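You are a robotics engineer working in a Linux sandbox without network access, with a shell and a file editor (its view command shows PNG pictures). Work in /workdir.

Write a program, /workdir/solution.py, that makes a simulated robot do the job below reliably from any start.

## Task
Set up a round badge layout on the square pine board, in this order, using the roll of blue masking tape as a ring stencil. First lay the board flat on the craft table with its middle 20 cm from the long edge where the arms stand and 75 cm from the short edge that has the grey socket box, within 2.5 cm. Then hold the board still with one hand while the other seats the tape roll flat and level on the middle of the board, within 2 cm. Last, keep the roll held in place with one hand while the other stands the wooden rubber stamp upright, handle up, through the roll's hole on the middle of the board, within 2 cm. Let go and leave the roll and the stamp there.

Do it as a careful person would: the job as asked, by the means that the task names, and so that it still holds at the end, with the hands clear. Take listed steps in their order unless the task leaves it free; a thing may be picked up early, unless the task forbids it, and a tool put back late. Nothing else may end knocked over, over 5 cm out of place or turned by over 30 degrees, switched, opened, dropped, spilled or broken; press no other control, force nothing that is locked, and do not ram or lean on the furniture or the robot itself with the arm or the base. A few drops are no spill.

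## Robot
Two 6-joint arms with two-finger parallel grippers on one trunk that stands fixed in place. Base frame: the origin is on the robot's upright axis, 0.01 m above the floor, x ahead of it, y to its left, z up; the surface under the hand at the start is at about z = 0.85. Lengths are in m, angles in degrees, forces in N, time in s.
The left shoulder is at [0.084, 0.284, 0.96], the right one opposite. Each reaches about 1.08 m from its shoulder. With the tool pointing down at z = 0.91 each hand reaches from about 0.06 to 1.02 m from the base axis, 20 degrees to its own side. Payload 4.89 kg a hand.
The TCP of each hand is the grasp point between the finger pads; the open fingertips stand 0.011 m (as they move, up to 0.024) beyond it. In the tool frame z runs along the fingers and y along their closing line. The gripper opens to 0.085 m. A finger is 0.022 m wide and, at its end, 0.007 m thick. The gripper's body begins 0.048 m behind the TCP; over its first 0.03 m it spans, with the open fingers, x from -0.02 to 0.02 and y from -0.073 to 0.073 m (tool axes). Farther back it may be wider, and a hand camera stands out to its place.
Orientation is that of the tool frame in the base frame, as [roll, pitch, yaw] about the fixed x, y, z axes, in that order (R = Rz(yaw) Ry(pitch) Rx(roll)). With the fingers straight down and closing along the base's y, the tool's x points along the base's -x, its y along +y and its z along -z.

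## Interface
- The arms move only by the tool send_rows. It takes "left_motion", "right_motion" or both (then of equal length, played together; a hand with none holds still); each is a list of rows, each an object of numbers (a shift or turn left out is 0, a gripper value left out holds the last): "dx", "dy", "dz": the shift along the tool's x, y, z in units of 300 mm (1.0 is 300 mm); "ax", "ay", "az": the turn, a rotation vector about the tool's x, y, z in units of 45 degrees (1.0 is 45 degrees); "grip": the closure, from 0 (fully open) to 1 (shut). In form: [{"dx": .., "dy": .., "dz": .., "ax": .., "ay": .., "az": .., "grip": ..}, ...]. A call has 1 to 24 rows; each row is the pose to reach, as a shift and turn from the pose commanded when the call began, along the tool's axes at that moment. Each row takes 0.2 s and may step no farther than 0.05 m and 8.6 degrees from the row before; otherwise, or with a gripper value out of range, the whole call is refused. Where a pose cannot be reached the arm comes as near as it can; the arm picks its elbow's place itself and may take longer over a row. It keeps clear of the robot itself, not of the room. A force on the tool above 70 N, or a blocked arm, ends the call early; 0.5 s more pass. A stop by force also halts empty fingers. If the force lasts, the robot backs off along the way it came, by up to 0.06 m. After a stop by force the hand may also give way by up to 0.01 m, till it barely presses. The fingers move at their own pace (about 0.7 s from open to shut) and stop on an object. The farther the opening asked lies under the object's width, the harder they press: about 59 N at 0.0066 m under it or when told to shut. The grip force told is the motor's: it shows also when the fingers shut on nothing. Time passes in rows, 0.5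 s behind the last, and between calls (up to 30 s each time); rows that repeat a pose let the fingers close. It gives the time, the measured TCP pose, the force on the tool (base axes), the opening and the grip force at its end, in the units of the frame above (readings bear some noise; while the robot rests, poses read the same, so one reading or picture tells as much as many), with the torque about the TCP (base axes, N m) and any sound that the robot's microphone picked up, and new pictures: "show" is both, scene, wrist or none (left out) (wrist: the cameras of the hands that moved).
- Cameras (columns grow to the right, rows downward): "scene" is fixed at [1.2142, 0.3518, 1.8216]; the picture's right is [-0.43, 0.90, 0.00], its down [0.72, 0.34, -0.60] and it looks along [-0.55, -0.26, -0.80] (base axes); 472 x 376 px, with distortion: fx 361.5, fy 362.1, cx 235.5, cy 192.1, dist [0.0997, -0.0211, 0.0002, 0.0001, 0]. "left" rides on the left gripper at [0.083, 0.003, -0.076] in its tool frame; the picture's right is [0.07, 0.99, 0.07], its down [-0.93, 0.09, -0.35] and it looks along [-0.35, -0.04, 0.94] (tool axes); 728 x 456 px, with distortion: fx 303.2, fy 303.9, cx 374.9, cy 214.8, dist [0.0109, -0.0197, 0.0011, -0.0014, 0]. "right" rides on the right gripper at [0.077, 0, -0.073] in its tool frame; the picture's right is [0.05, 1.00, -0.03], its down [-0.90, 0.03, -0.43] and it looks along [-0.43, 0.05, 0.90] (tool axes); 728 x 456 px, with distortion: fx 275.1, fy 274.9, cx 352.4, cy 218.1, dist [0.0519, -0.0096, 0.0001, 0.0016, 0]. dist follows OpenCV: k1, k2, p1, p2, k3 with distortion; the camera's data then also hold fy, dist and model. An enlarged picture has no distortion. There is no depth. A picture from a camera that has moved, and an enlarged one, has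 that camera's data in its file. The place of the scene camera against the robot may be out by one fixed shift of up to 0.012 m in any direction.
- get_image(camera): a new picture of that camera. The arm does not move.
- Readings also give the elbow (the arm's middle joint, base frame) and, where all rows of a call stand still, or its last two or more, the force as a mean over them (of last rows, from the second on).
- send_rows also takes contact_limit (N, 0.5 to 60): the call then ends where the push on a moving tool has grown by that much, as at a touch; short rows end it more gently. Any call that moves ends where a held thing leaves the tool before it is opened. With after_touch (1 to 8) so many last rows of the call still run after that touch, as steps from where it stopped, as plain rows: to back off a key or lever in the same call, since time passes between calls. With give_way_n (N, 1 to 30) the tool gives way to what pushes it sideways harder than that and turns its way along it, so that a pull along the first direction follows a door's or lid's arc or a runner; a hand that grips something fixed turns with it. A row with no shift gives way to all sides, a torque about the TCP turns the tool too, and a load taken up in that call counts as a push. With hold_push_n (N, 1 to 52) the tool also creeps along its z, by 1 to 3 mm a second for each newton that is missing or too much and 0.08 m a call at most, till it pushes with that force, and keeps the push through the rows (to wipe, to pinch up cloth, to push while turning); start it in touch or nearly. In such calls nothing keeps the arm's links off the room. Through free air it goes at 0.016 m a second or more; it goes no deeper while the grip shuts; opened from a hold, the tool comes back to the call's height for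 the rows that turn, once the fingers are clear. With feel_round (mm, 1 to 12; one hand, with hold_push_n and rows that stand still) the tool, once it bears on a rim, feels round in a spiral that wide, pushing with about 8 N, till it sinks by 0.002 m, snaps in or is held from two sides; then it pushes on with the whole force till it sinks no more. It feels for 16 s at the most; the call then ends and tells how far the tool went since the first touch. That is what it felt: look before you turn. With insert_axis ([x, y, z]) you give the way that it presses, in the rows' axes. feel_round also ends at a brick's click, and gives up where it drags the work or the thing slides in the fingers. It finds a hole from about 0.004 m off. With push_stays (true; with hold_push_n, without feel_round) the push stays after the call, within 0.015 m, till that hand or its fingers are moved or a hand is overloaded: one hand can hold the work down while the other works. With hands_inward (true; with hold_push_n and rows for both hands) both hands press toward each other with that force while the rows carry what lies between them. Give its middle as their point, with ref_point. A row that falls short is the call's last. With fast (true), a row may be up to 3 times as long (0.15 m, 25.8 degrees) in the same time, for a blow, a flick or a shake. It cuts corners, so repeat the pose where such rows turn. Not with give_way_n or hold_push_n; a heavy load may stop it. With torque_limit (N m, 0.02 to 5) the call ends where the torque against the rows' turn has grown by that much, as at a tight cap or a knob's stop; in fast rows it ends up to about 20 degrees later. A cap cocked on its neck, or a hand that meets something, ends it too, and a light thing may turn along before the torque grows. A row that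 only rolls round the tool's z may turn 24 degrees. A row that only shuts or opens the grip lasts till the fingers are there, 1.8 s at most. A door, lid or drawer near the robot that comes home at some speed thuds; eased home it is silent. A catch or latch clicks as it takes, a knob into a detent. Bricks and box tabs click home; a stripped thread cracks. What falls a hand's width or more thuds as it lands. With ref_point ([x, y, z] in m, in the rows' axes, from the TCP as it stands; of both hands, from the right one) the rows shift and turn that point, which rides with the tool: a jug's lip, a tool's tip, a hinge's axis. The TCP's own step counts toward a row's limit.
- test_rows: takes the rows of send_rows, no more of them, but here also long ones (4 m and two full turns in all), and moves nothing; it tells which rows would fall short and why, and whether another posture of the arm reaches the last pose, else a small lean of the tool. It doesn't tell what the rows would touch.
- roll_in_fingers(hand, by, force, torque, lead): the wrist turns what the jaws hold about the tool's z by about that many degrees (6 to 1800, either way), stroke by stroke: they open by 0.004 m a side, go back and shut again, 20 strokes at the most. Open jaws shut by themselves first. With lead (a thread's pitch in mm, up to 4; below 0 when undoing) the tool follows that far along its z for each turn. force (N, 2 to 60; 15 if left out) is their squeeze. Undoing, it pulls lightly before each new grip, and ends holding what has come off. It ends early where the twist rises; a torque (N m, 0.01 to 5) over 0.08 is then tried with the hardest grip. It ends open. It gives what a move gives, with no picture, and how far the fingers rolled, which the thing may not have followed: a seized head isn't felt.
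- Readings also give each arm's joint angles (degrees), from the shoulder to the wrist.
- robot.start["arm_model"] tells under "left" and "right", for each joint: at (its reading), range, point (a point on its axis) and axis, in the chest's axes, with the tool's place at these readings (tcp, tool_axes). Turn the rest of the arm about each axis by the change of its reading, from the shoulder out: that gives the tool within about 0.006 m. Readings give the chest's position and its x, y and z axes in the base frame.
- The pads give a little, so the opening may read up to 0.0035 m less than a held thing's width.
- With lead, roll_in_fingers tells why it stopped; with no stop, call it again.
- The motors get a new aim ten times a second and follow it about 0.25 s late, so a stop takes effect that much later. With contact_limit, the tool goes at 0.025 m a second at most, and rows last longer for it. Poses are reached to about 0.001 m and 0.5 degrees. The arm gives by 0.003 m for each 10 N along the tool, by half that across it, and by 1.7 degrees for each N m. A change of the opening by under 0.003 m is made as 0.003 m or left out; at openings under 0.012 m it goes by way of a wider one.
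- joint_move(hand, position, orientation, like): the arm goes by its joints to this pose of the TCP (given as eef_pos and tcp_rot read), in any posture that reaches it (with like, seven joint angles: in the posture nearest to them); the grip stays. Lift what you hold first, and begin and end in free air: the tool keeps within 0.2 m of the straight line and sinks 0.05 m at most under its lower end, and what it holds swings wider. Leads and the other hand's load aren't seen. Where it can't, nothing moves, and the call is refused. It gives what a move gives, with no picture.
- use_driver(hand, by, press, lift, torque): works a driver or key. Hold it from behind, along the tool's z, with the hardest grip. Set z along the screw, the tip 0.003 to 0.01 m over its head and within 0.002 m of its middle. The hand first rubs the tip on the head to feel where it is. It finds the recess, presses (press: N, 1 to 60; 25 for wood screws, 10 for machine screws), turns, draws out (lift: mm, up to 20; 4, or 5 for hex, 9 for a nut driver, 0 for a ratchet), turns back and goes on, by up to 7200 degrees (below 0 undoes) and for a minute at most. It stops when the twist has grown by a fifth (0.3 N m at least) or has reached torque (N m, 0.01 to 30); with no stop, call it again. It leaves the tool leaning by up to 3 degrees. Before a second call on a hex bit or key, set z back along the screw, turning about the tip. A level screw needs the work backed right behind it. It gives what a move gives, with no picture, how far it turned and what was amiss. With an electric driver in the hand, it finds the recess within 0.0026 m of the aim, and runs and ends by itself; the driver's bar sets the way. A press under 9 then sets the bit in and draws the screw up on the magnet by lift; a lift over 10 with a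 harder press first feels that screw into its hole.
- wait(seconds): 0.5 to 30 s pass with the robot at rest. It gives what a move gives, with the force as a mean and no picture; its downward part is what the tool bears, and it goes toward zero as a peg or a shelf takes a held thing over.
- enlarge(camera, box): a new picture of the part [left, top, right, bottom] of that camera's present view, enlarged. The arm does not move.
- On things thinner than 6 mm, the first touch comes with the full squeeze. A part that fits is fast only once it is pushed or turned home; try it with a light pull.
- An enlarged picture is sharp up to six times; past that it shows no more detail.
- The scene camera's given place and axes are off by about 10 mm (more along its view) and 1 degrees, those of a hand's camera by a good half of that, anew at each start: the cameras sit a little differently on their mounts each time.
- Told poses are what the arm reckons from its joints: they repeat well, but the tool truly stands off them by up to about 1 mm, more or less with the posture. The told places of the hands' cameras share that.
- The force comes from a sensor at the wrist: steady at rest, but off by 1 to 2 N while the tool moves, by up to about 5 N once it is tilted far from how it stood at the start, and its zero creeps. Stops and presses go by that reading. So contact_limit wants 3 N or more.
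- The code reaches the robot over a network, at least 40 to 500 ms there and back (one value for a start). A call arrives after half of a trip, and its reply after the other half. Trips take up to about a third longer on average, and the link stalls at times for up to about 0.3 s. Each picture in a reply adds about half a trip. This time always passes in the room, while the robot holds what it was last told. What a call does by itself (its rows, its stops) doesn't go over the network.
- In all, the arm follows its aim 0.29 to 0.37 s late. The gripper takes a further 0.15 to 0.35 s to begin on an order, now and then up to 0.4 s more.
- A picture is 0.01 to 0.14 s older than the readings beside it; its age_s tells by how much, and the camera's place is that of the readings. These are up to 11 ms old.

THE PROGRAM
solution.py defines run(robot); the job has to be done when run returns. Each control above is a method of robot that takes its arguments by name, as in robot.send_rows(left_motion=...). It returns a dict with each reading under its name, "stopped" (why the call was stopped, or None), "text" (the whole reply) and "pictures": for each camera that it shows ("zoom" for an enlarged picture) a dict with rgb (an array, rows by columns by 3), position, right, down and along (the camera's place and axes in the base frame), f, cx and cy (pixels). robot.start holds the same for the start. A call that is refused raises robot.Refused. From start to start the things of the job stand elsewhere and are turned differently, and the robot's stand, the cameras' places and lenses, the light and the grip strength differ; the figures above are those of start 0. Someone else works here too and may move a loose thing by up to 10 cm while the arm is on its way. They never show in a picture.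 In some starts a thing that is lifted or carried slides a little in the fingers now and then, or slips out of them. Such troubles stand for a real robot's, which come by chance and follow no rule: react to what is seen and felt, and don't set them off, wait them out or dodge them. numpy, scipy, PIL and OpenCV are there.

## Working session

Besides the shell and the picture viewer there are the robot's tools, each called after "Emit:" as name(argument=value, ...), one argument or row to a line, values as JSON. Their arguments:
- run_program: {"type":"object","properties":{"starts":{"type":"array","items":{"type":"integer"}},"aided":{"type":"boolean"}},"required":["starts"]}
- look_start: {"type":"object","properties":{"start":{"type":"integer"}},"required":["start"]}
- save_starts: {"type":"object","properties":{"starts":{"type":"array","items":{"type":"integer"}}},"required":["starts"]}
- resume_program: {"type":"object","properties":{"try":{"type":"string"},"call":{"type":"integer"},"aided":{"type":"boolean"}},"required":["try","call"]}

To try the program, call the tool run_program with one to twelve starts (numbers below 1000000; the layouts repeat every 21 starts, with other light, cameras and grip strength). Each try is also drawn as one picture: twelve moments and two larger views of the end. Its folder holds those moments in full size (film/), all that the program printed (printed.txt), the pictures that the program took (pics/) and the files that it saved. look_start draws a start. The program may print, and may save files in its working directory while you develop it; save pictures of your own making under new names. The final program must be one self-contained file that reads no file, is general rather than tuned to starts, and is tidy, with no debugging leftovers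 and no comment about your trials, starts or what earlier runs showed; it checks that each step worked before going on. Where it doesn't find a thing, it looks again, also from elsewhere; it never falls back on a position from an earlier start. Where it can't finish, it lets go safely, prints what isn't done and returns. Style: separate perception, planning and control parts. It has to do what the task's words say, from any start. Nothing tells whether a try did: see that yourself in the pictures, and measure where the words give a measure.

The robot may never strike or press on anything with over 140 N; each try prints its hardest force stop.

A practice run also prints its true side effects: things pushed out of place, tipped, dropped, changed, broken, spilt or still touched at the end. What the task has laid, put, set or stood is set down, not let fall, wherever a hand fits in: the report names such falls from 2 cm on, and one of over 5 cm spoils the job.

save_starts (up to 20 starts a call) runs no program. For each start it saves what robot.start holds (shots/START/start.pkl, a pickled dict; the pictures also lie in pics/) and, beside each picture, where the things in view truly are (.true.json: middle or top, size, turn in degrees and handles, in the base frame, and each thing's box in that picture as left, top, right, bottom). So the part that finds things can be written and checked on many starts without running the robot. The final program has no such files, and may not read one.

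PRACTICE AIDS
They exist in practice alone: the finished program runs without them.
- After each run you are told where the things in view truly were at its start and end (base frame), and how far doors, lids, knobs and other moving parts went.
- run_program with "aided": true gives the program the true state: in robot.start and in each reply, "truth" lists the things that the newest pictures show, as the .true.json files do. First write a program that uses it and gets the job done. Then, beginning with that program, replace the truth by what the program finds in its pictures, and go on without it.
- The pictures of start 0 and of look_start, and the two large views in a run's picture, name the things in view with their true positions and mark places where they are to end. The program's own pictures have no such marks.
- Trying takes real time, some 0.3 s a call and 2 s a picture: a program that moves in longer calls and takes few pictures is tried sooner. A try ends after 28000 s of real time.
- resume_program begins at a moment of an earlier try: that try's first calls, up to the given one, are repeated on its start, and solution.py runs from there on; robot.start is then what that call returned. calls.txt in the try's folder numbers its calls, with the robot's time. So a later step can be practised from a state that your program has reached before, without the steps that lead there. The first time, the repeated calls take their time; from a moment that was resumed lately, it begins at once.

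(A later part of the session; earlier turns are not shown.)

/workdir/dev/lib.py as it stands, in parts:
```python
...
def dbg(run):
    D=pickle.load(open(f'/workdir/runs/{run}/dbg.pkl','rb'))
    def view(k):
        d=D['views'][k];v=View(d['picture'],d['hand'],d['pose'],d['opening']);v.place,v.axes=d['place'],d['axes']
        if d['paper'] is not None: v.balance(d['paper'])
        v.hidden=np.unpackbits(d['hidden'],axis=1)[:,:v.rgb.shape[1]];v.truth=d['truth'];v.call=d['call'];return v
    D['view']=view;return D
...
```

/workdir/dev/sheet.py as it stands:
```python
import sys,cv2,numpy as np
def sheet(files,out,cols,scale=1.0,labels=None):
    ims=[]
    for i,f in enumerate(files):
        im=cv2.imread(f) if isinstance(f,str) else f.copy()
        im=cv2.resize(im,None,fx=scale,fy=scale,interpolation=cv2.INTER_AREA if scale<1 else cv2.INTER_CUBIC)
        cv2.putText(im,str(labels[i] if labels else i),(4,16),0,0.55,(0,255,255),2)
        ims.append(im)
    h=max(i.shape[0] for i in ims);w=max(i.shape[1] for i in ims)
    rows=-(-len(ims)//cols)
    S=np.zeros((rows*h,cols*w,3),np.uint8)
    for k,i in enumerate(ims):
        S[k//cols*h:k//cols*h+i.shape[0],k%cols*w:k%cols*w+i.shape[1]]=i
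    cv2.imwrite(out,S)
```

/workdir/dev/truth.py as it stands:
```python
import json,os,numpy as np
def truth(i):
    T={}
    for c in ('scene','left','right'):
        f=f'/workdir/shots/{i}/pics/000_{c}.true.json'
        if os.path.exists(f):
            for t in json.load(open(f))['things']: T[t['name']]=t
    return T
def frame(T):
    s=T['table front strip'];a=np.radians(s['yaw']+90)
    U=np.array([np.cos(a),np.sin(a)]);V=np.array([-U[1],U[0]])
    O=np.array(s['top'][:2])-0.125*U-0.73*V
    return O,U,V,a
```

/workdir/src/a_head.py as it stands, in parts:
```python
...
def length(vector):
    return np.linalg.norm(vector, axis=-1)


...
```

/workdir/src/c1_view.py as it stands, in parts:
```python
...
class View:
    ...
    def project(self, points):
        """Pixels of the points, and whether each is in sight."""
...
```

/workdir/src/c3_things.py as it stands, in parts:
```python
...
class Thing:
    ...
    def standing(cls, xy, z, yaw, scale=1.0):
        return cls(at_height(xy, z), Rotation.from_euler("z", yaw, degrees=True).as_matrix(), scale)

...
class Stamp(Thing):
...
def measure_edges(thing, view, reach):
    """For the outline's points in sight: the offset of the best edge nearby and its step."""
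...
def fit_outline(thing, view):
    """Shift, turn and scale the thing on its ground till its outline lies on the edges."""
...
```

```bash
cd /workdir && cat src/p3_push.py src/p4_grip.py src/r1_motion.py
```

```text
# The board is pushed by its edge with both open fingers, along arcs on which it cannot
# slide off them: the way may bend so much a metre and slant so much from square to the edge.
MOST_BEND, MOST_SLANT = 150, 11
PUSH_RUN_UP, PUSH_HOVER, PUSH_GAP = 0.014, 0.05, 0.003


@dataclass
class Pushes:
    """Arcs between board poses: where each begins, the way it pushes, its slant, turn and length."""
    start: np.ndarray
    direction: np.ndarray
    slant: np.ndarray
    turn: np.ndarray
    way: np.ndarray

    @classmethod
    def joining(cls, starts, ends):
        chord, turn = ends[:, :2] - starts[:, :2], wrapped(ends[:, 2] - starts[:, 2], 90)
        slant = wrapped(bearing(chord) - turn / 2 - starts[:, 2], 90)
        return cls(starts[:, :2], bearing(chord) - turn / 2 - slant, slant, turn,
                   length(chord) / np.sinc(turn / 360))

    def along(self, count):
        """The board's middle and the pushing direction at so many points of each arc."""
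        parts = np.linspace(0, 1, count)
        turn = self.turn[:, None] * parts
        chord = self.way[:, None] * parts * np.sinc(turn / 360)
        course = heading((self.direction + self.slant)[:, None] + turn / 2)
        return self.start[:, None] + chord[..., None] * course, self.direction[:, None] + turn


def board_cost_map(scene, low, high, cell=0.004, step=3):
    """A function that tells what board poses cost for nearing things or the table's edge."""
    points = [scene.clutter_outlines]
    for kind in (Roll, Stamp):
        if scene.ground(scene.things[kind].xy) == scene.table.z:
            points.append(scene.things[kind].xy + circle(kind.radius, 0)[0][:, :2])
    points, grid = np.vstack(points), plane_grid(low, high, cell)
    gaps = np.array([cKDTree(turned(points, -yaw)).query(turned(grid, -yaw), p=np.inf)[0]
                     for yaw in range(0, 91, step)]) - BOARD_HALF * scene.things[Board].scale
    costs = (1.2 * crowding(gaps[..., None], 0.015)
             + 3 * crowding(scene.table.local(grid)[..., :1] - 0.05, 0.05))

    def cost(middles, yaws):
        index = [yaws % 90 / step, *np.moveaxis((middles - low) / cell, -1, 0)]
        return ndimage.map_coordinates(costs, index, order=1, mode="nearest")
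    return cost


def best_stroke(scene, hands, start, end):
    """The cost, the hand and its poses, fingertips on the table, for one push."""
    push = Pushes.joining(start[None], end[None])
    (middles,), (directions,) = push.along(3 + int(push.way[0] / 0.025))
    behind = BOARD_HALF * scene.things[Board].scale + FINGER_HALF_WIDTH
    # Set the fingers to either side of the line along which the force has to act.
    aside = -np.radians(BOARD_HALF * push.slant[0] + 0.007 * push.turn[0] / push.way[0])
    track = middles + turned([-behind, np.clip(aside, -0.028, 0.028)], directions)
    track = np.vstack([track[0] - PUSH_RUN_UP * heading(directions[0]), track])
    directions = np.r_[directions[0], directions]
    hand = replace(min(hands.values(), key=lambda hand: length(track - hand.arm.base[:2]).max()),
                   opening=FULL_OPENING)
    strokes = []
    for half_turns, lean in product(range(-3, 4), (0, 12, 24, -12)):
        yaws = directions + 180 * half_turns
        if np.abs(yaws).max() < 200:
            angles = np.c_[yaws, np.tile([lean * (-1) ** half_turns, 0], (len(yaws), 1))]
            stroke = fingertips_at(at_height(track, scene.table.z), angles, FULL_OPENING)
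            strokes.append(np.vstack([stroke, raised(stroke[[0, -1]], PUSH_HOVER)]))
    strokes = np.array(strokes)
    costs = pose_cost(scene, hand, hands[OTHER[hand.name]].parked(), strokes.reshape(-1, 6), (Table,))
    costs = (costs.reshape(strokes.shape[:2]).max(1) + (strokes[:, 0, 4] / 40) ** 2
             + np.abs(strokes[:, 0, 3]) / 2000)
    return costs.min(), hand.name, strokes[costs.argmin(), :-2]


def plan_push(scene, hands):
    """The first of the pushes that best bring the board to its mark: hand, poses and outcome."""
    board, random = scene.things[Board], np.random.default_rng(0)
    low, high = np.minimum(board.xy, scene.mark) - 0.11, np.maximum(board.xy, scene.mark) + 0.11
    board_cost = board_cost_map(scene, low - 0.04, high + 0.04)
    misses = np.vstack([[0, 0], 0.004 * heading(np.arange(30, 360, 90)),
                        0.008 * heading(np.arange(0, 360, 45))])
    goals = np.array([[*(scene.mark + miss), yaw] for miss in misses
                      for yaw in board.yaw + np.arange(0, 90, 4.5)])
    stops = np.c_[random.uniform(low, high, (900, 2)), random.uniform(0, 90, 900)]
    stops[:150, 2] = board.yaw
    nodes = np.vstack([[*board.xy, board.yaw], goals, stops[board_cost(stops[:, :2], stops[:, 2]) < 3]])
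    last = np.arange(1, len(goals) + 1)
    source, target = np.nonzero(~np.eye(len(nodes), dtype=bool))
    pushes = Pushes.joining(nodes[source], nodes[target])
    steady = ((np.abs(pushes.slant) < MOST_SLANT) & (np.abs(pushes.turn) < MOST_BEND * pushes.way)
              & (pushes.way > 0.006) & ~np.isin(source, last))
    source, target = source[steady], target[steady]
    pushes = Pushes.joining(nodes[source], nodes[target])
    swept = board_cost(*pushes.along(16))
    costs = (1 + pushes.way + 0.3 * (pushes.slant / MOST_SLANT) ** 2 + swept.max(1) + swept.mean(1)
             + 0.3 * (pushes.turn / pushes.way / MOST_BEND) ** 2)
    graph = csr_matrix((costs, (source, target)), (len(nodes),) * 2)
    # The hand's cost is only worked out for the pushes of a chain that looks best so far.
    strokes, best, least = {}, None, np.inf
    for _ in range(400):
        totals, before = dijkstra(graph, indices=0, return_predecessors=True)
        totals = totals[last] + 80 * length(goals[:, :2] - scene.mark)
        total, node = totals.min(), last[totals.argmin()]
        if total >= least - 0.15:
            break
        while node != 0:
            link = before[node], node
            if link not in strokes:
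                strokes[link] = best_stroke(scene, hands, *nodes[list(link)])
                graph[link] += strokes[link][0]
                total += strokes[link][0]
            node = before[node]
        if total < least:
            best, least = link, total
    if best is None or strokes[best][0] > 2 * TOUCH_COST:
        raise Trouble("there is no free way to push the board")
    end = nodes[best[1]]
    return *strokes[best][1:], Board.standing(end[:2], scene.table.z, end[2], board.scale)


@dataclass
class Handling:
    """How a thing is taken: the opening before, its width in the grip, the heights to come from."""
    opening: float
    width: float
    empty_hover: float
    loaded_hover: float


HANDLING = {Roll: Handling(0.046, ROLL_OUTER - ROLL_HOLE, 0.075, 0.025),
            Stamp: Handling(0.058, 2 * KNOB_RADIUS, 0.065, ROLL_HEIGHT + 0.018)}
GRIP_PITCHES = (0, 10, -10, 20, -20, 30, -30, 38)
GRIP_YAWS = np.arange(-200, 201, 10)
HOLD_HOVER = 0.045


def grip_poses(thing, pitch):
    """All poses with this pitch that hold the stamp by its knob or the roll by its wall."""
    angles = np.array([[yaw, pitch, 0] for yaw in GRIP_YAWS], float)
    along = tool_axes(np.c_[angles, angles])[:, :, 2]
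    if isinstance(thing, Stamp):
        return np.c_[thing.world(Stamp.knob) - 0.006 * along, angles]
    to_wall = thing.scale * (ROLL_OUTER + ROLL_HOLE) / 2 * heading(GRIP_YAWS + 90)
    tips = [at_height(thing.xy + side * to_wall + 0.01 * along[:, :2], thing.foot[2] + 0.005)
            for side in (1, -1)]
    return np.vstack([fingertips_at(points, angles, HANDLING[Roll].width) for points in tips])


def plan_transfer(scene, hand, other, kind, foot):
    """The poses in which the hand takes the thing and sets it down, still level, at foot."""
    thing, handling = scene.things[kind], HANDLING[kind]
    hand = replace(hand, opening=handling.opening)

    def costs(poses, handled):
        both = np.vstack([poses, raised(poses, handling.empty_hover)])
        return pose_cost(scene, hand, other, both, handled).reshape(2, -1).max(0)

    options = []
    for pitch in GRIP_PITCHES:
        picks, places = grip_poses(thing, pitch), grip_poses(replace(thing, foot=foot), pitch)
        taking = costs(picks, (Table, kind)) + 0.3 * effort(hand.pose, picks)
        if kind is Stamp:
            # The fingers centre the block along their closing line; its length needs that most.
            taking += np.cos(np.radians(picks[:, 3] - thing.yaw)) ** 2
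        setting = costs(places, (Table, Roll, kind)) + 5 * length(places[:, :3] - hand.arm.base)
        side = np.arange(len(picks)) // len(GRIP_YAWS)
        total = taking[:, None] + setting + np.abs(picks[:, None, 3] - places[:, 3]) / 300
        total += np.where(side[:, None] == side, ((pitch - 5) / 45) ** 2, np.inf)
        pick, place = np.unravel_index(total.argmin(), total.shape)
        options.append((total.min(), picks[pick], places[place]))
    cost, pick, place = min(options, key=lambda option: option[0])
    if cost > 3 * TOUCH_COST:
        raise Trouble(f"there is no room for the hand at the {kind.name}")
    return pick, place


def plan_hold(scene, hand, other, kind):
    """A pose in which the shut fingertips bear on the thing's rim and leave its middle free."""
    thing, poses = scene.things[kind], []
    for yaw, lean, side in product(range(-195, 196, 15), (12, 22, 32, 42), (1, -1)):
        outward = heading(yaw - 90 * side)
        if kind is Board:
            to_rim = (BOARD_HALF * thing.scale - 0.018) / np.abs(turned(outward, -thing.yaw)).max()
            point = at_height(thing.xy + min(to_rim, 0.1) * outward, scene.board_middle[2])
        else:
            point = thing.world(at_height((ROLL_OUTER - 0.012) * turned(outward, -thing.yaw), ROLL_HEIGHT))
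        poses.append(fingertips_at([point], [[yaw, 0, side * lean]], 0)[0])
    poses = np.array(poses)
    both = np.vstack([poses, raised(poses, HOLD_HOVER)])
    cost = pose_cost(scene, replace(hand, opening=0), other, both, (Table, kind)).reshape(2, -1).max(0)
    return poses[(cost + (poses[:, 5] / 60) ** 2 + 0.5 * effort(hand.pose, poses)).argmin()]


def load_balls(thing, pose):
    """Balls round the thing, in the frame of the tool that holds it in this pose."""
    return np.c_[(thing.world(thing.balls[:, :3]) - pose[:3]) @ tool_axes(pose), thing.balls[:, 3]]


# ======================================================================================
# Control
# ======================================================================================

MOST_ROWS, ROW_SHIFT, ROW_TURN = 24, 0.3, 45
FREE_STEP, CARRY_STEP, GUARDED_STEP, FEELING_STEP = 0.035, 0.02, 0.005, 0.0015
LIGHT_TOUCH = 4.5


class Arms:
    """Moves the hands and keeps their state up to date."""

    def __init__(self, robot):
        self.robot, self.reading = robot, robot.start
        self.hands = {name: Hand(name, ArmModel(robot.start, name), np.zeros(6), 0.0, NO_LOAD)
                      for name in HANDS}
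        self.read(robot.start)

    def read(self, reading):
        self.reading = reading
        for name, hand in self.hands.items():
            pose = pose_from_reading(reading, name)
            pose[3] = hand.pose[3] + wrapped(pose[3] - hand.pose[3])
            hand.pose, hand.opening = pose, np.clip(reading[f"{name}_width"], 0, FULL_OPENING)

    def force(self, hand):
        return np.array(self.reading[f"{hand.name}_ft_force"])

    def torque(self, hand):
        return np.array(self.reading[f"{hand.name}_ft_torque"])

    def play(self, paths, opening=None, **options):
        """Send each named hand through its poses; why it was stopped, or None."""
        for first in range(0, max(map(len, paths.values())), MOST_ROWS):
            motions = {}
            for name, path in paths.items():
                start, poses = self.hands[name].pose, path[first:first + MOST_ROWS]
                shifts = (poses[:, :3] - start[:3]) @ tool_axes(start) / ROW_SHIFT
                turns = Rotation.from_matrix(tool_axes(start).T @ tool_axes(poses))
                values = np.c_[shifts, turns.as_rotvec(degrees=True) / ROW_TURN].tolist()
                grip = {} if opening is None else {"grip": float(1 - opening / FULL_OPENING)}
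                motions[f"{name}_motion"] = [dict(zip(("dx", "dy", "dz", "ax", "ay", "az"), row), **grip)
                                             for row in values]
            self.read(self.robot.send_rows(**motions, **options))
            if self.reading["stopped"]:
                return self.reading["stopped"]
            for name, path in paths.items():
                miss = self.hands[name].pose - path[:first + MOST_ROWS][-1]
                if "hold_push_n" not in options and (length(miss[:3]) > 0.012 or length(miss[3:]) > 2):
                    return f"the {name} hand fell short"
        return None

    def move(self, hand, poses, step=FREE_STEP, **options):
        path = between(np.vstack([hand.pose, poses]), step)
        return self.play({hand.name: np.vstack([path, path[-1]])}, **options)

    def move_both(self, poses):
        starts = np.array([self.hands[name].pose for name in HANDS])
        count = max(len(between(pair, FREE_STEP)) for pair in np.stack([starts, poses], 1))
        parts = np.r_[np.arange(1, count + 1) / count, 1][:, None]
        return self.play({name: start + parts * (end - start)
                          for name, start, end in zip(HANDS, starts, poses)})

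    def stay(self, hand, rows, **options):
        return self.play({hand.name: np.tile(hand.pose, (rows, 1))}, **options)

    def set_opening(self, hand, opening):
        if abs(hand.opening - opening) > 0.003:
            self.stay(hand, 3, opening=opening)

    def lower(self, hand, pose, beyond):
        """Go down to the pose and so far beyond; how far above it a touch came, or None."""
        slowly = between(np.array([raised(pose, 0.007), raised(pose, -beyond)]), FEELING_STEP)
        path = np.vstack([between(np.array([hand.pose, raised(pose, hand.pose[2] - pose[2]),
                                            raised(pose, 0.007)]), GUARDED_STEP), slowly])
        if self.play({hand.name: path}, contact_limit=LIGHT_TOUCH):
            return hand.pose[2] - pose[2]
        return None

    def lift(self, hand, by):
        return self.move(hand, raised(hand.pose, by), 0.01)

    def picture(self, hand):
        picture = self.robot.get_image(camera=hand.name)["pictures"][hand.name]
        view = View(picture, hand.name, hand.pose, hand.opening)
        other = self.hands[OTHER[hand.name]]
        (centres,), radii = other.balls(other.pose)
        view.hide(centres, radii + 0.004)
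        return view
```

```bash
cd /workdir && cat src/r2_job.py; cat dev/tail.py; cat dev/lg.sh; cat dev/build.sh
```

```text
# Poses of the left and the right hand that show the table's near half from all sides.
SURVEY = np.array([
    [[0.66, 0.76, 1.20, -15, 5, 0], [0.66, -0.02, 1.20, -15, 5, 0]],
    [[0.62, 0.55, 1.20, 0, 0, 0], [0.62, -0.15, 1.20, 0, 0, 0]],
    [[0.64, 0.33, 1.20, 0, 10, 0], [0.64, -0.35, 1.20, 0, 10, 0]],
    [[0.62, 0.10, 1.20, 10, -8, 0], [0.62, -0.58, 1.20, 10, -8, 0]],
    [[0.75, 0.05, 1.19, 70, 15, -10], [0.75, -0.65, 1.19, 60, 10, -10]],
    [[0.88, 0.10, 1.19, 125, 30, -10], [0.90, -0.60, 1.19, 120, 25, -10]],
    [[0.93, 0.33, 1.19, 135, 30, -10], [0.93, -0.35, 1.19, 140, 30, -10]],
    [[0.85, 0.58, 1.19, 90, 10, -18], [0.86, -0.15, 1.19, 110, 15, -22]],
    [[0.76, 0.45, 1.19, 20, 0, 0], [0.76, -0.30, 1.19, 20, 0, 0]],
])
SURVEY_SHIFTS = np.array([[0, 0], [-0.05, 0.07], [-0.04, -0.09]])
LOOK_DISTANCE = {Board: 0.29, Roll: 0.2, Stamp: 0.22}
HOLDING_FORCE, JAM_FORCE = 8, 15
MOST_SETBACKS = 10


class Job:
    """The steps of the job; each checks its own outcome."""

    def __init__(self, robot):
        self.arms = Arms(robot)
        self.hands = self.arms.hands
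        self.scene, self.cameras, self.holder = None, {}, None

    def other(self, hand):
        return self.hands[OTHER[hand.name]]

    def nearer_hand(self, xy):
        return min(self.hands.values(), key=lambda hand: length(xy - hand.arm.base[:2]))

    # Getting about

    def travel(self, hand, goal, carried=()):
        route = plan_route(self.scene, hand, self.other(hand), goal, carried)
        stopped = self.arms.move(hand, route[1:], CARRY_STEP if carried else FREE_STEP)
        if stopped:
            raise Trouble(stopped)

    def park(self, hand):
        if effort(hand.pose, PARKED[hand.name]) > 0.02:
            self.travel(hand, PARKED[hand.name])

    # Looking

    def sweep(self, shift):
        """Views of both hands' cameras from high above everything on the table."""
        self.arms.move_both([make_pose(self.hands[name].pose, SURVEY[0, 0, 2]) for name in HANDS])
        views = []
        for poses in SURVEY + make_pose(shift, 0):
            self.arms.move_both(poses)
            views += [self.arms.picture(hand) for hand in self.hands.values()]
        return views

    def survey(self):
        views = []
        for shift in SURVEY_SHIFTS:
            views = self.sweep(shift)
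            self.cameras = {name: Camera([view for view in views if view.hand == name]) for name in HANDS}
            table = find_table(views, self.cameras["right"].features)
            if table is None or not shows_socket_box(views, table):
                continue
            things = {kind: find_thing(kind, views, *WORKSPACE, table.z) for kind in (Board, Roll, Stamp)}
            if all(things.values()):
                self.scene = Scene(table, things, height_map(views, table, things[Board]))
                return
        raise Trouble("the table's corner, the board, the roll or the stamp was not found")

    def view(self, hand):
        view = self.arms.picture(hand)
        self.cameras[hand.name].adjust(view)
        return view

    def locate(self, hand, kind):
        """Measure where the thing is now; look from other places until it is found."""
        views = []
        for farther, within in ((0, 0.03), (0.08, 0.14), (0.08, 0.2), (0.12, 0.3), (0.12, 0.3)):
            self.travel(hand, plan_look(self.scene, hand, self.other(hand), self.cameras[hand.name],
                                        self.scene.things[kind].foot, LOOK_DISTANCE[kind] + farther,
                                        [view.place for view in views]))
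            views.append(self.view(hand))
            if self.scene.update(kind, views[-1:], within):
                return self.scene.things[kind]
        raise Trouble(f"the {kind.name} was not found again")

    # Step 1: the board

    def push_board(self):
        """Make one push toward the mark; returns the hand that made it."""
        name, stroke, outcome = plan_push(self.scene, self.hands)
        hand = self.hands[name]
        self.park(self.other(hand))
        self.arms.set_opening(hand, FULL_OPENING)
        self.travel(hand, raised(stroke[0], PUSH_HOVER))
        touch = self.arms.lower(hand, stroke[0], 0.005) or 0.0
        if touch < BOARD_HEIGHT / 2:
            stroke = raised(stroke, touch + PUSH_GAP)
            self.arms.move(hand, stroke[0])
            if not self.scene.contradicts(Board, self.view(hand)):
                self.arms.move(hand, stroke[1:], 0.02, contact_limit=JAM_FORCE)
                self.scene.things[Board] = outcome
                self.arms.move(hand, hand.pose + make_pose(0.008 * unit(stroke[-2, :2] - stroke[-1, :2]), 0.002))
        self.arms.lift(hand, PUSH_HOVER)
        return hand

    def lay_board(self):
        for _ in range(10):
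            if length(self.scene.things[Board].xy - self.scene.mark) < 0.55 * BOARD_TOLERANCE:
                return
            self.locate(self.push_board(), Board)
        raise Trouble("the board does not come to its mark")

    # Holding and carrying

    def hold(self, hand, kind, worker_pose):
        """Press the thing down at its rim, where the other hand's work leaves room."""
        worker = replace(self.other(hand), pose=worker_pose, opening=HANDLING[Stamp].opening)
        pose = plan_hold(self.scene, hand, worker, kind)
        self.park(self.other(hand))
        self.arms.set_opening(hand, 0)
        self.travel(hand, raised(pose, HOLD_HOVER))
        unloaded = self.arms.force(hand)[2]
        self.holder = hand
        touch = self.arms.lower(hand, pose, 0.007)
        if touch is None or touch > 0.007:
            raise Trouble(f"the {kind.name} is not under the holding hand")
        self.arms.stay(hand, 5, hold_push_n=HOLDING_FORCE, push_stays=True,
                       insert_axis=(-tool_axes(hand.pose)[2]).tolist())
        if self.arms.force(hand)[2] - unloaded < HOLDING_FORCE / 3:
            raise Trouble(f"the {kind.name} is not held")

    def stop_holding(self):
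        if self.holder:
            self.arms.lift(self.holder, HOLD_HOVER)
            self.holder = None

    def take(self, hand, kind, foot):
        """Grip the thing for setting it down at foot; returns the hand's pose for that."""
        handling = HANDLING[kind]
        self.arms.set_opening(hand, handling.opening)
        for _ in range(6):
            expected = self.scene.things[kind]
            pick, place = plan_transfer(self.scene, hand, self.other(hand), kind, foot)
            self.travel(hand, raised(pick, handling.empty_hover))
            if not self.scene.update(kind, [self.view(hand)], 0.12):
                self.locate(hand, kind)
                continue
            shift = self.scene.things[kind].foot - expected.foot
            if length(shift) > 0.007:
                continue
            pick[:3] += shift
            if (self.arms.lower(hand, pick, 0) or 0) < 0.005:
                self.arms.set_opening(hand, 0)
                if abs(hand.opening - handling.width) < 0.007:
                    hand.load = load_balls(self.scene.things[kind], hand.pose)
                    return raised(place, hand.pose[2] - pick[2])
                self.arms.set_opening(hand, handling.opening)
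            self.arms.move(hand, raised(pick, handling.empty_hover), CARRY_STEP)
        raise Trouble(f"the {kind.name} could not be gripped")

    def bring(self, hand, kind, foot):
        """Fetch the thing, set it down at foot and let go of it."""
        handling = HANDLING[kind]
        place = self.take(hand, kind, foot)
        stopped = self.arms.lift(hand, 0.025)
        if stopped:
            raise Trouble(stopped)
        self.travel(hand, raised(place, handling.loaded_hover), (kind,))
        touch = self.arms.lower(hand, place, 0.008)
        if touch is None or touch > 0.012:
            raise Trouble(f"the {kind.name} does not come down on the board")
        self.arms.set_opening(hand, handling.opening)
        hand.load = NO_LOAD
        self.scene.things[kind] = replace(self.scene.things[kind], foot=foot)
        self.arms.lift(hand, handling.empty_hover)

    # Steps 2 and 3: the roll and the stamp

    def seat_roll(self):
        worker, middle = self.nearer_hand(self.scene.things[Roll].xy), self.scene.board_middle
        holder = self.other(worker)
        self.hold(holder, Board, plan_transfer(self.scene, worker, holder.parked(), Roll, middle)[1])
        self.bring(worker, Roll, middle)
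        if length(self.locate(worker, Roll).foot - middle) > CENTRE_TOLERANCE / 2:
            raise Trouble("the roll is off the board's middle")
        self.stop_holding()

    def stand_stamp(self):
        worker, hole = self.nearer_hand(self.scene.things[Stamp].xy), self.scene.things[Roll].foot
        holder = self.other(worker)
        self.hold(holder, Roll, plan_transfer(self.scene, worker, holder.parked(), Stamp, hole)[1])
        self.bring(worker, Stamp, self.locate(worker, Roll).foot)
        if length(self.locate(worker, Stamp).foot - self.scene.board_middle) > 0.75 * CENTRE_TOLERANCE:
            raise Trouble("the stamp is off the board's middle")
        self.park(worker)
        self.stop_holding()
        self.park(holder)


def run(robot):
    job = Job(robot)
    try:
        job.survey()
        job.lay_board()
        job.seat_roll()
        job.stand_stamp()
    except Trouble as trouble:
        print("Not done:", trouble)


# ---- development only ----
import pickle as _pk, traceback as _tb, time as _tm
_L=open('log.txt','w');_V=[];_T={};_N={Board:'square pine plaque',Roll:'masking tape',Stamp:'rubber stamp'};_J=[];_C=[0];_U=[]
np.set_printoptions(suppress=True,precision=3,linewidth=200)
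def _log(*a): print(*a,file=_L,flush=True)
class _R:
    def __init__(s,r): s.r=r;s.start=r.start;s.Refused=r.Refused
    def __getattr__(s,n):
        def f(**k):
            r=getattr(s.r,n)(**k);_C[0]+=1
            for t in r.get('truth') or []: _T[t['name']]=dict(t,call=_C[0])
            hs=[h for h in HANDS if h+'_motion' in k]
            if len(hs)==1:
                h=hs[0];o={a:b for a,b in k.items() if 'motion' not in a and a!='insert_axis'}
                _log(f"  #{_C[0]} t{r['time_s']} {h[0]} n{len(k[h+'_motion'])} g{k[h+'_motion'][0].get('grip','')!s:.4} {o or ''} {pose_from_reading(r,h)} w{r[h+'_width']} F{r[h+'_ft_force']} T{r[h+'_ft_torque']} oF{r[OTHER[h]+'_ft_force'][2]} {r['stopped'] or ''}")
            return r
        return f
def _err(k,q):
    t=_T.get(_N[k])
    s=f'{k.name} {q.foot} yaw {q.yaw:.0f} s{q.scale:.3f} q{q.support:.2f}'
    if t: s+=f" err {((q.xy-t['centre'][:2])*1000).round(1)} {0 if k is Roll else wrapped(q.yaw-t['yaw'],90 if k is Board else 180):.0f}d tilt {t.get('tilt')} age {_C[0]-t['call']}"
    return s
def _wrap(c,n,after=None):
    g=getattr(c,n)
    def f(s,*a,**k):
        if not after: _log(n,*[getattr(x,'name','') for x in a])
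        try: r=g(s,*a,**k)
        except Trouble as e: _log('TROUBLE in',n,e);raise
        if after: after(s,r,*a)
        return r
    setattr(c,n,f)
for _n in ('survey','lay_board','push_board','seat_roll','stand_stamp','hold','take','bring','locate','park'): _wrap(Job,_n)
def _upd(s,r,k,v,*a):
    _log(f'SEE v{len(_V)-1}',_err(k,s.things[k]) if r else k.name+' NOT FOUND');_U.append((len(_V)-1,k.__name__,r,s.things[k].__dict__.copy()))
_wrap(Scene,'update',_upd)
_wrap(Scene,'contradicts',lambda s,r,k,v:_log(f'CONTRA v{len(_V)-1}',r,_err(k,s.things[k])))
_wrap(Scene,'__init__',lambda s,r,t,th,H:(_J.append((t.__dict__.copy(),{k.__name__:q.__dict__.copy() for k,q in th.items()},H)),_log('SCENE',t,'mark',s.mark,*[_err(k,q) for k,q in th.items()])))
_wrap(Arms,'lower',lambda s,r,*a:_log('TOUCH',r and round(r*1000,1)))
_wrap(View,'__init__',lambda s,r,p,h,pose,o:_V.append((s,p,dict(_T),_C[0])))
_pr=plan_route
def plan_route(scene,hand,other,goal,handled=()):
    r=_pr(scene,hand,other,goal,handled);c=pose_cost(scene,hand,other,between(r,.01),handled)
    if c.max()>1: _log(f'ROUTE cost {c[0]:.1f} max {c.max():.1f} end {c[-1]:.1f}')
    return r
_run=run
def run(robot):
    t=_tm.process_time()
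    try: _run(_R(robot))
    finally:
        _log('cpu',_tm.process_time()-t)
        _pk.dump(dict(views=[dict(picture=p,hand=v.hand,pose=v.pose,opening=v.opening,place=v.place,axes=v.axes,paper=v.paper,hidden=np.packbits(v.hidden,axis=1),truth=t,call=c) for v,p,t,c in _V],scene=_J,updates=_U,start={k:v for k,v in robot.start.items() if k!='pictures'}),open('dbg.pkl','wb'))
#!/bin/bash
# lg.sh run_start pattern
sed -e 's/  */ /g' -e 's/stopped in row/STOP/' -e 's/(.* hand): the force on.*//' -e "s/{'contact_limit': \([0-9.]*\)}/CL\1/" -e 's/, /,/g' /workdir/runs/$1/log.txt | cut -c1-190
#!/bin/bash
# build.sh [dev]  -> solution.py
cd /workdir; cat src/*.py > solution.py; [ "$1" = dev ] && cat dev/tail.py >> solution.py
python -m py_compile solution.py && rm -rf __pycache__; wc -l solution.py
```

```bash
cd /workdir && cat dev/lib.py && ls dev runs | head -80
```

```text
import glob,pickle,sys,time
sys.path.insert(0,'/workdir/dev')
for f in sorted(glob.glob('/workdir/src/*.py')): exec(compile(open(f).read(),f,'exec'))
from truth import truth,frame
from sheet import sheet
np.set_printoptions(suppress=True,precision=4,linewidth=200)
def tr(i):
    T={}
    for k in range(i%21+84,-1,-21):
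        if k<100: T.update(truth(k))
    return T
def load_survey(i):
    R=pickle.load(open(sorted(glob.glob(f'/workdir/runs/*_start{i}/survey.pkl'))[-1],'rb'))
    return {h:[View(r['pictures'][h],h,pose_from_reading(r,h),r[h+'_width']) for r in R if h in r['pictures']] for h in HANDS}
def cal_survey(i):
    V=load_survey(i);M,P=pickle.load(open(f'/workdir/dev/cal{i}.pkl','rb'))
    for h in HANDS:
        for v in V[h]: v.correct(M[h])
    return V,P
def overlay(q,v,half=None,size=260):
    c=v.project(q.world([0,0,.03 if isinstance(q,Stamp) else .01]))[0]
    half=half or (q.radius+.025)*v.focal[0]/length(q.foot-v.place)*1.2
    k=size/2/half;M=np.array([[k,0,size/2-k*c[0]],[0,k,size/2-k*c[1]]],float)
    im=v.rgb[...,::-1].copy();im[v.hidden>0,0]=120
    im=cv2.warpAffine(im,M,(size,size),flags=cv2.INTER_CUBIC)
    p,n,o,s=measure_edges(q,v,.003)
    for a,oo,ss in zip(v.project(p)[0]@M[:,:2]+M[:,2],o,s):
        cv2.circle(im,tuple(a.round().astype(int)),1,(0,0,255) if ss<.6 else (0,255,0) if abs(oo)<.002 else (255,0,255),-1)
    return im
def start_view(i,h):
    d=pickle.load(open(f'/workdir/shots/{i}/start.pkl','rb'));T=tr(i)
    v=View(d['pictures'][h],h,pose_from_reading(d,h),.085);O,U,W,a=frame(T);tb=Table(O,np.degrees(a),T['table front strip']['top'][2])
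    balance(v,at_height(tb.place(plane_grid((.02,.02),(.3,1.4),.01)),tb.z));return v,tb,T
ALL=[0,1,2,3,4,5,6,7,8,9,10,11,12,14,15,17,19,20,28,37,39,42,43,53,55,71,88]
def load_scene(i):
    tb,th,c=pickle.load(open(f'/workdir/dev/scene{i}.pkl','rb'))
    st=pickle.load(open(f'/workdir/shots/{i}/start.pkl','rb'))
    return Scene(tb,th,c),{h:Hand(h,ArmModel(st,h),PARKED[h],.085,NO_LOAD) for h in HANDS}
class Top:
    def __init__(s,sc,k=420,lo=(.45,-.7),hi=(1.1,.75)):
        s.k=k;s.lo=np.array(lo);g=plane_grid(lo,hi,1/k);H=((sc.field==0)*(np.arange(sc.field.shape[2])+1)*.01).max(-1)
        ix=((g-WORKSPACE[0])/MAP_CELL).round().astype(int);H=H[ix[...,0],ix[...,1]]
        s.im=cv2.applyColorMap((H/.26*255).astype('u1'),cv2.COLORMAP_TURBO);s.im[H==0]=255;s.im[(sc.table.local(g)<0).any(-1)]=225
    def px(s,p): return ((np.asarray(p)[...,:2]-s.lo)*s.k)[...,::-1].round().astype(np.int32)
    def line(s,p,c,t=1): cv2.polylines(s.im,[s.px(p)],False,c,t)
    def ball(s,p,r,c): cv2.circle(s.im,tuple(int(v) for v in s.px(p)),int(r*s.k),c,1)
    def thing(s,q,c):
        if isinstance(q,Board): s.line(q.world(at_height(q.corners,0)),c)
        elif isinstance(q,Roll): s.ball(q.xy,.056,c);s.ball(q.xy,.038,c)
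        else: s.line(q.world(at_height(np.sign(Board.corners)*BLOCK_HALF,0)),c)
    def hand(s,h,pose,c):
        C,R=h.balls(pose)
        for p,r in list(zip(C[0],R))[:30]: s.ball(p,r,c)
def dbg(run):
    D=pickle.load(open(f'/workdir/runs/{run}/dbg.pkl','rb'))
    def view(k):
        d=D['views'][k];v=View(d['picture'],d['hand'],d['pose'],d['opening']);v.place,v.axes=d['place'],d['axes']
        if d['paper'] is not None: v.balance(d['paper'])
        v.hidden=np.unpackbits(d['hidden'],axis=1)[:,:v.rgb.shape[1]];v.truth=d['truth'];v.call=d['call'];return v
    D['view']=view;return D
def ends(run):
    f=cv2.imread(f'/workdir/runs/{run}/film.png');return f[600:]
def dbg_scene(D):
    t,th,H=D['scene'][0];return Scene(Table(**t),{globals()[k]:globals()[k](**q) for k,q in th.items()},H),{h:Hand(h,ArmModel(D['start'],h),PARKED[h],.085,NO_LOAD) for h in HANDS}
dev:
base.py
build.sh
cal0.pkl
cal1.pkl
cal10.pkl
cal11.pkl
cal12.pkl
cal14.pkl
cal15.pkl
cal17.pkl
cal19.pkl
cal2.pkl
cal20.pkl
cal28.pkl
cal3.pkl
cal37.pkl
cal39.pkl
cal4.pkl
cal42.pkl
cal43.pkl
cal5.pkl
cal53.pkl
cal55.pkl
cal6.pkl
cal7.pkl
cal71.pkl
cal8.pkl
cal88.pkl
cal9.pkl
lg.sh
lib.py
o1
o2
scene0.pkl
scene1.pkl
scene10.pkl
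scene11.pkl
scene12.pkl
scene14.pkl
scene15.pkl
scene17.pkl
scene19.pkl
scene2.pkl
scene20.pkl
scene28.pkl
scene3.pkl
scene37.pkl
scene39.pkl
scene4.pkl
scene42.pkl
scene43.pkl
scene5.pkl
scene53.pkl
scene55.pkl
scene6.pkl
scene7.pkl
scene71.pkl
scene8.pkl
scene88.pkl
scene9.pkl
sheet.py
surveyposes.py
t.py
t_cal.py
t_find.py
t_hull.py
t_mos.py
t_push.py
t_scene.py
tail.py
truth.py

runs:
002_start1
004_start1
005_start0
005_start10
005_start4
005_start9
```

```bash
cd /workdir && cat > dev/t.py <<'EOF'
from lib import *
ims=[]
for r in ['015_start0','015_start1','015_start3','015_start4','015_start6','015_start7','015_start8','015_start9']:
    D=dbg(r)
    for k,n,ok,q in D['updates']:
        if n=='Stamp':
            v=D['view'](k);t=v.truth['rubber stamp']
            q=Stamp(**q)
            print(r,k,ok,t['centre'],t['size'] if 'size' in t else '',t['yaw'],v.call-t['call'],q.foot,round(q.scale,3),round(q.support,2))
            c=v.project(np.array(t['centre'])-[0,0,.01])[0];half=.055*v.focal[0]/length(np.array(t['centre'])-v.place);size=400
            kk=size/2/half;M=np.array([[kk,0,size/2-kk*c[0]],[0,kk,size/2-kk*c[1]]],float)
            ims.append(cv2.warpAffine(v.rgb[...,::-1].copy(),M,(size,size),flags=cv2.INTER_CUBIC))
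            break
print(t)
cv2.imwrite('/workdir/view/a.png',np.vstack([np.hstack(ims[:4]),np.hstack(ims[4:8])]))
EOF
python dev/t.py
```

```text
015_start0 23 True [0.79, -0.175, 0.889] [0.062, 0.032, 0.078] -97.0 34 [ 0.7876 -0.1739  0.849 ] 0.987 0.89
015_start1 31 True [0.755, -0.399, 0.891] [0.062, 0.032, 0.078] -93.0 28 [ 0.7554 -0.4001  0.852 ] 0.977 0.74
015_start3 25 True [0.735, -0.31, 0.904] [0.062, 0.032, 0.078] -75.0 0 [ 0.7359 -0.3094  0.8655] 0.978 0.79
015_start4 25 True [0.676, -0.414, 0.894] [0.062, 0.032, 0.078] -97.0 41 [ 0.6796 -0.4142  0.8555] 0.975 0.81
015_start6 25 True [0.775, -0.375, 0.894] [0.062, 0.032, 0.078] -86.0 21 [ 0.7765 -0.3758  0.8545] 0.971 0.65
015_start7 25 True [0.711, -0.543, 0.907] [0.062, 0.032, 0.078] -97.0 0 [ 0.7138 -0.5438  0.867 ] 0.984 0.7
015_start8 27 True [0.653, -0.252, 0.891] [0.062, 0.032, 0.078] -76.0 8 [ 0.6533 -0.2518  0.8525] 0.979 0.81
015_start9 23 True [0.775, -0.45, 0.903] [0.062, 0.032, 0.078] -74.0 0 [ 0.7763 -0.4496  0.8645] 0.977 0.78
{'name': 'rubber stamp', 'centre': [0.775, -0.45, 0.903], 'size': [0.062, 0.032, 0.078], 'yaw': -74.0, 'tilt': 0, 'foot_top_z': [0.864, 0.942], 'handles': [[0.775, -0.45, 0.925]], 'call': 68}
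```

View /workdir/view/a.png

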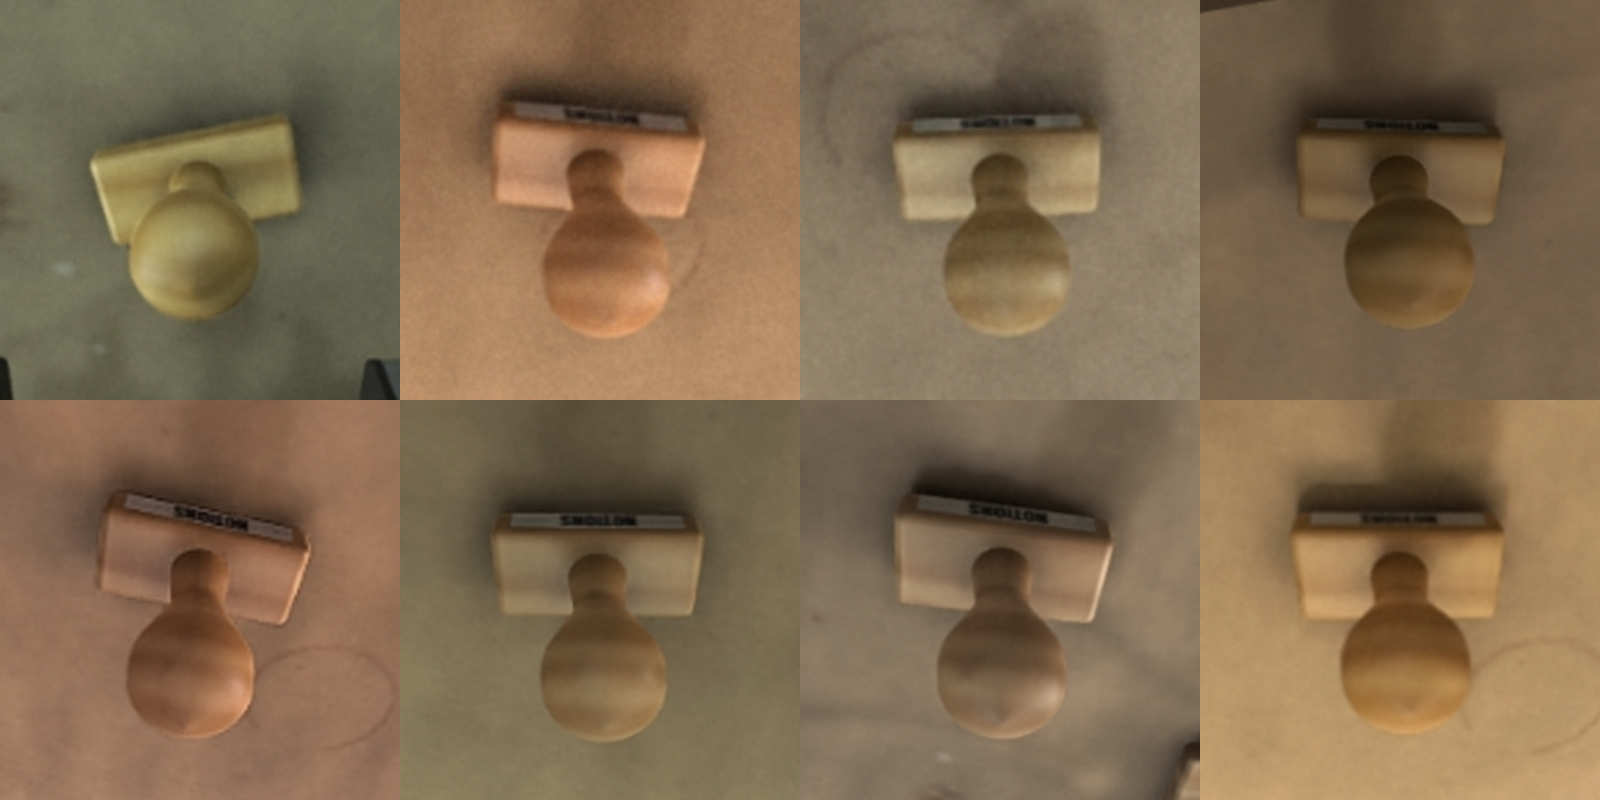

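```bash
cd /workdir && cat > dev/t_stampfit.py <<'EOF'
import lib
from lib import *
cases=[]
for r in ['014_start5']+[f'015_start{i}' for i in (0,1,3,4,6,7,8,9,10,11,14)]:
    D=dbg(r)
    first=True
    for k,n,ok,q in D['updates']:
        if n=='Stamp' and first:
            v=D['view'](k);t=v.truth['rubber stamp'];first=False
            cases.append((r,v,Stamp.standing(t['centre'][:2],q['foot'][2],t['yaw'])))
def ev(p,verbose=False):
    lib.BLOCK_HALF=(p[0],p[1]);lib.BLOCK_HEIGHT=p[2];lib.KNOB_RADIUS=p[3];lib.KNOB_HEIGHT=p[4];Stamp.knob=np.array([0,0,p[4]])
    E=[];S=[];R=[];SC=[]
    for r,v,t in cases:
        f=fit_outline(t,v);f1=replace(f,scale=1)
        _,_,o,s=measure_edges(f1,v,.004)
        R.append(np.mean(np.minimum(np.abs(o[s>.6]),.0015)));E.append((f.xy-t.xy)*1000);S.append(f.support);SC.append(f.scale)
        if verbose: print(r,E[-1].round(1),round(f.scale,3),round(f.support,2),round(R[-1]*1000,2))
    return np.mean(R)*1000,np.mean(length(np.array(E))),np.mean(S),np.mean(SC)
p=np.array([.031,.014,.020,.016,.062])
best=ev(p);print(p,best)
for it in range(3):
    for j in range(5):
        for d in (-.0005,.0005):
            while True:
                q=p.copy();q[j]+=d;e=ev(q)
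                if e[0]<best[0]: p,best=q,e;print(p,np.round(best,3))
                else: break
ev(p,True)
EOF
time python dev/t_stampfit.py
```

```text
[0.031 0.014 0.02  0.016 0.062] (np.float64(0.6916499061505158), np.float64(1.1397375788361512), np.float64(0.9069752453547445), np.float64(0.9847962248712165))
[0.0305 0.014  0.02   0.016  0.062 ] [0.564 1.155 0.93  0.991]
[0.03  0.014 0.02  0.016 0.062] [0.561 1.178 0.942 0.994]
[0.03   0.0135 0.02   0.016  0.062 ] [0.53  1.298 0.935 0.997]
[0.03   0.0135 0.0195 0.016  0.062 ] [0.522 1.262 0.928 0.996]
[0.03   0.0135 0.019  0.016  0.062 ] [0.499 1.277 0.924 0.997]
[0.03   0.0135 0.019  0.0155 0.062 ] [0.491 1.291 0.935 1.005]
[0.03   0.0135 0.019  0.0155 0.0625] [0.477 1.306 0.945 1.002]
[0.0305 0.0135 0.019  0.0155 0.0625] [0.442 1.302 0.938 0.999]
[0.0305 0.0135 0.0185 0.0155 0.0625] [0.441 1.258 0.937 1.   ]
014_start5 [1.3 0.8] 1.015 0.93 0.78
015_start0 [-0.5  1. ] 1.008 0.98 0.3
015_start1 [-1.5 -0.8] 0.995 0.9 0.43
015_start3 [-0.9  0.2] 0.996 0.93 0.33
015_start4 [1.  0.1] 0.989 0.97 0.78
015_start6 [-1.  -0.9] 0.992 0.93 0.54
015_start7 [ 0.8 -0.4] 1.001 0.9 0.38
015_start8 [-1.7 -0.2] 0.998 0.99 0.31
015_start9 [-1.3 -0.3] 0.998 0.94 0.37
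015_start10 [-1.2  0.2] 1.001 0.93 0.29
015_start11 [-0.4 -1.1] 1.002 0.91 0.35
real	0m6.820s
user	0m6.440s
sys	0m0.490s
```

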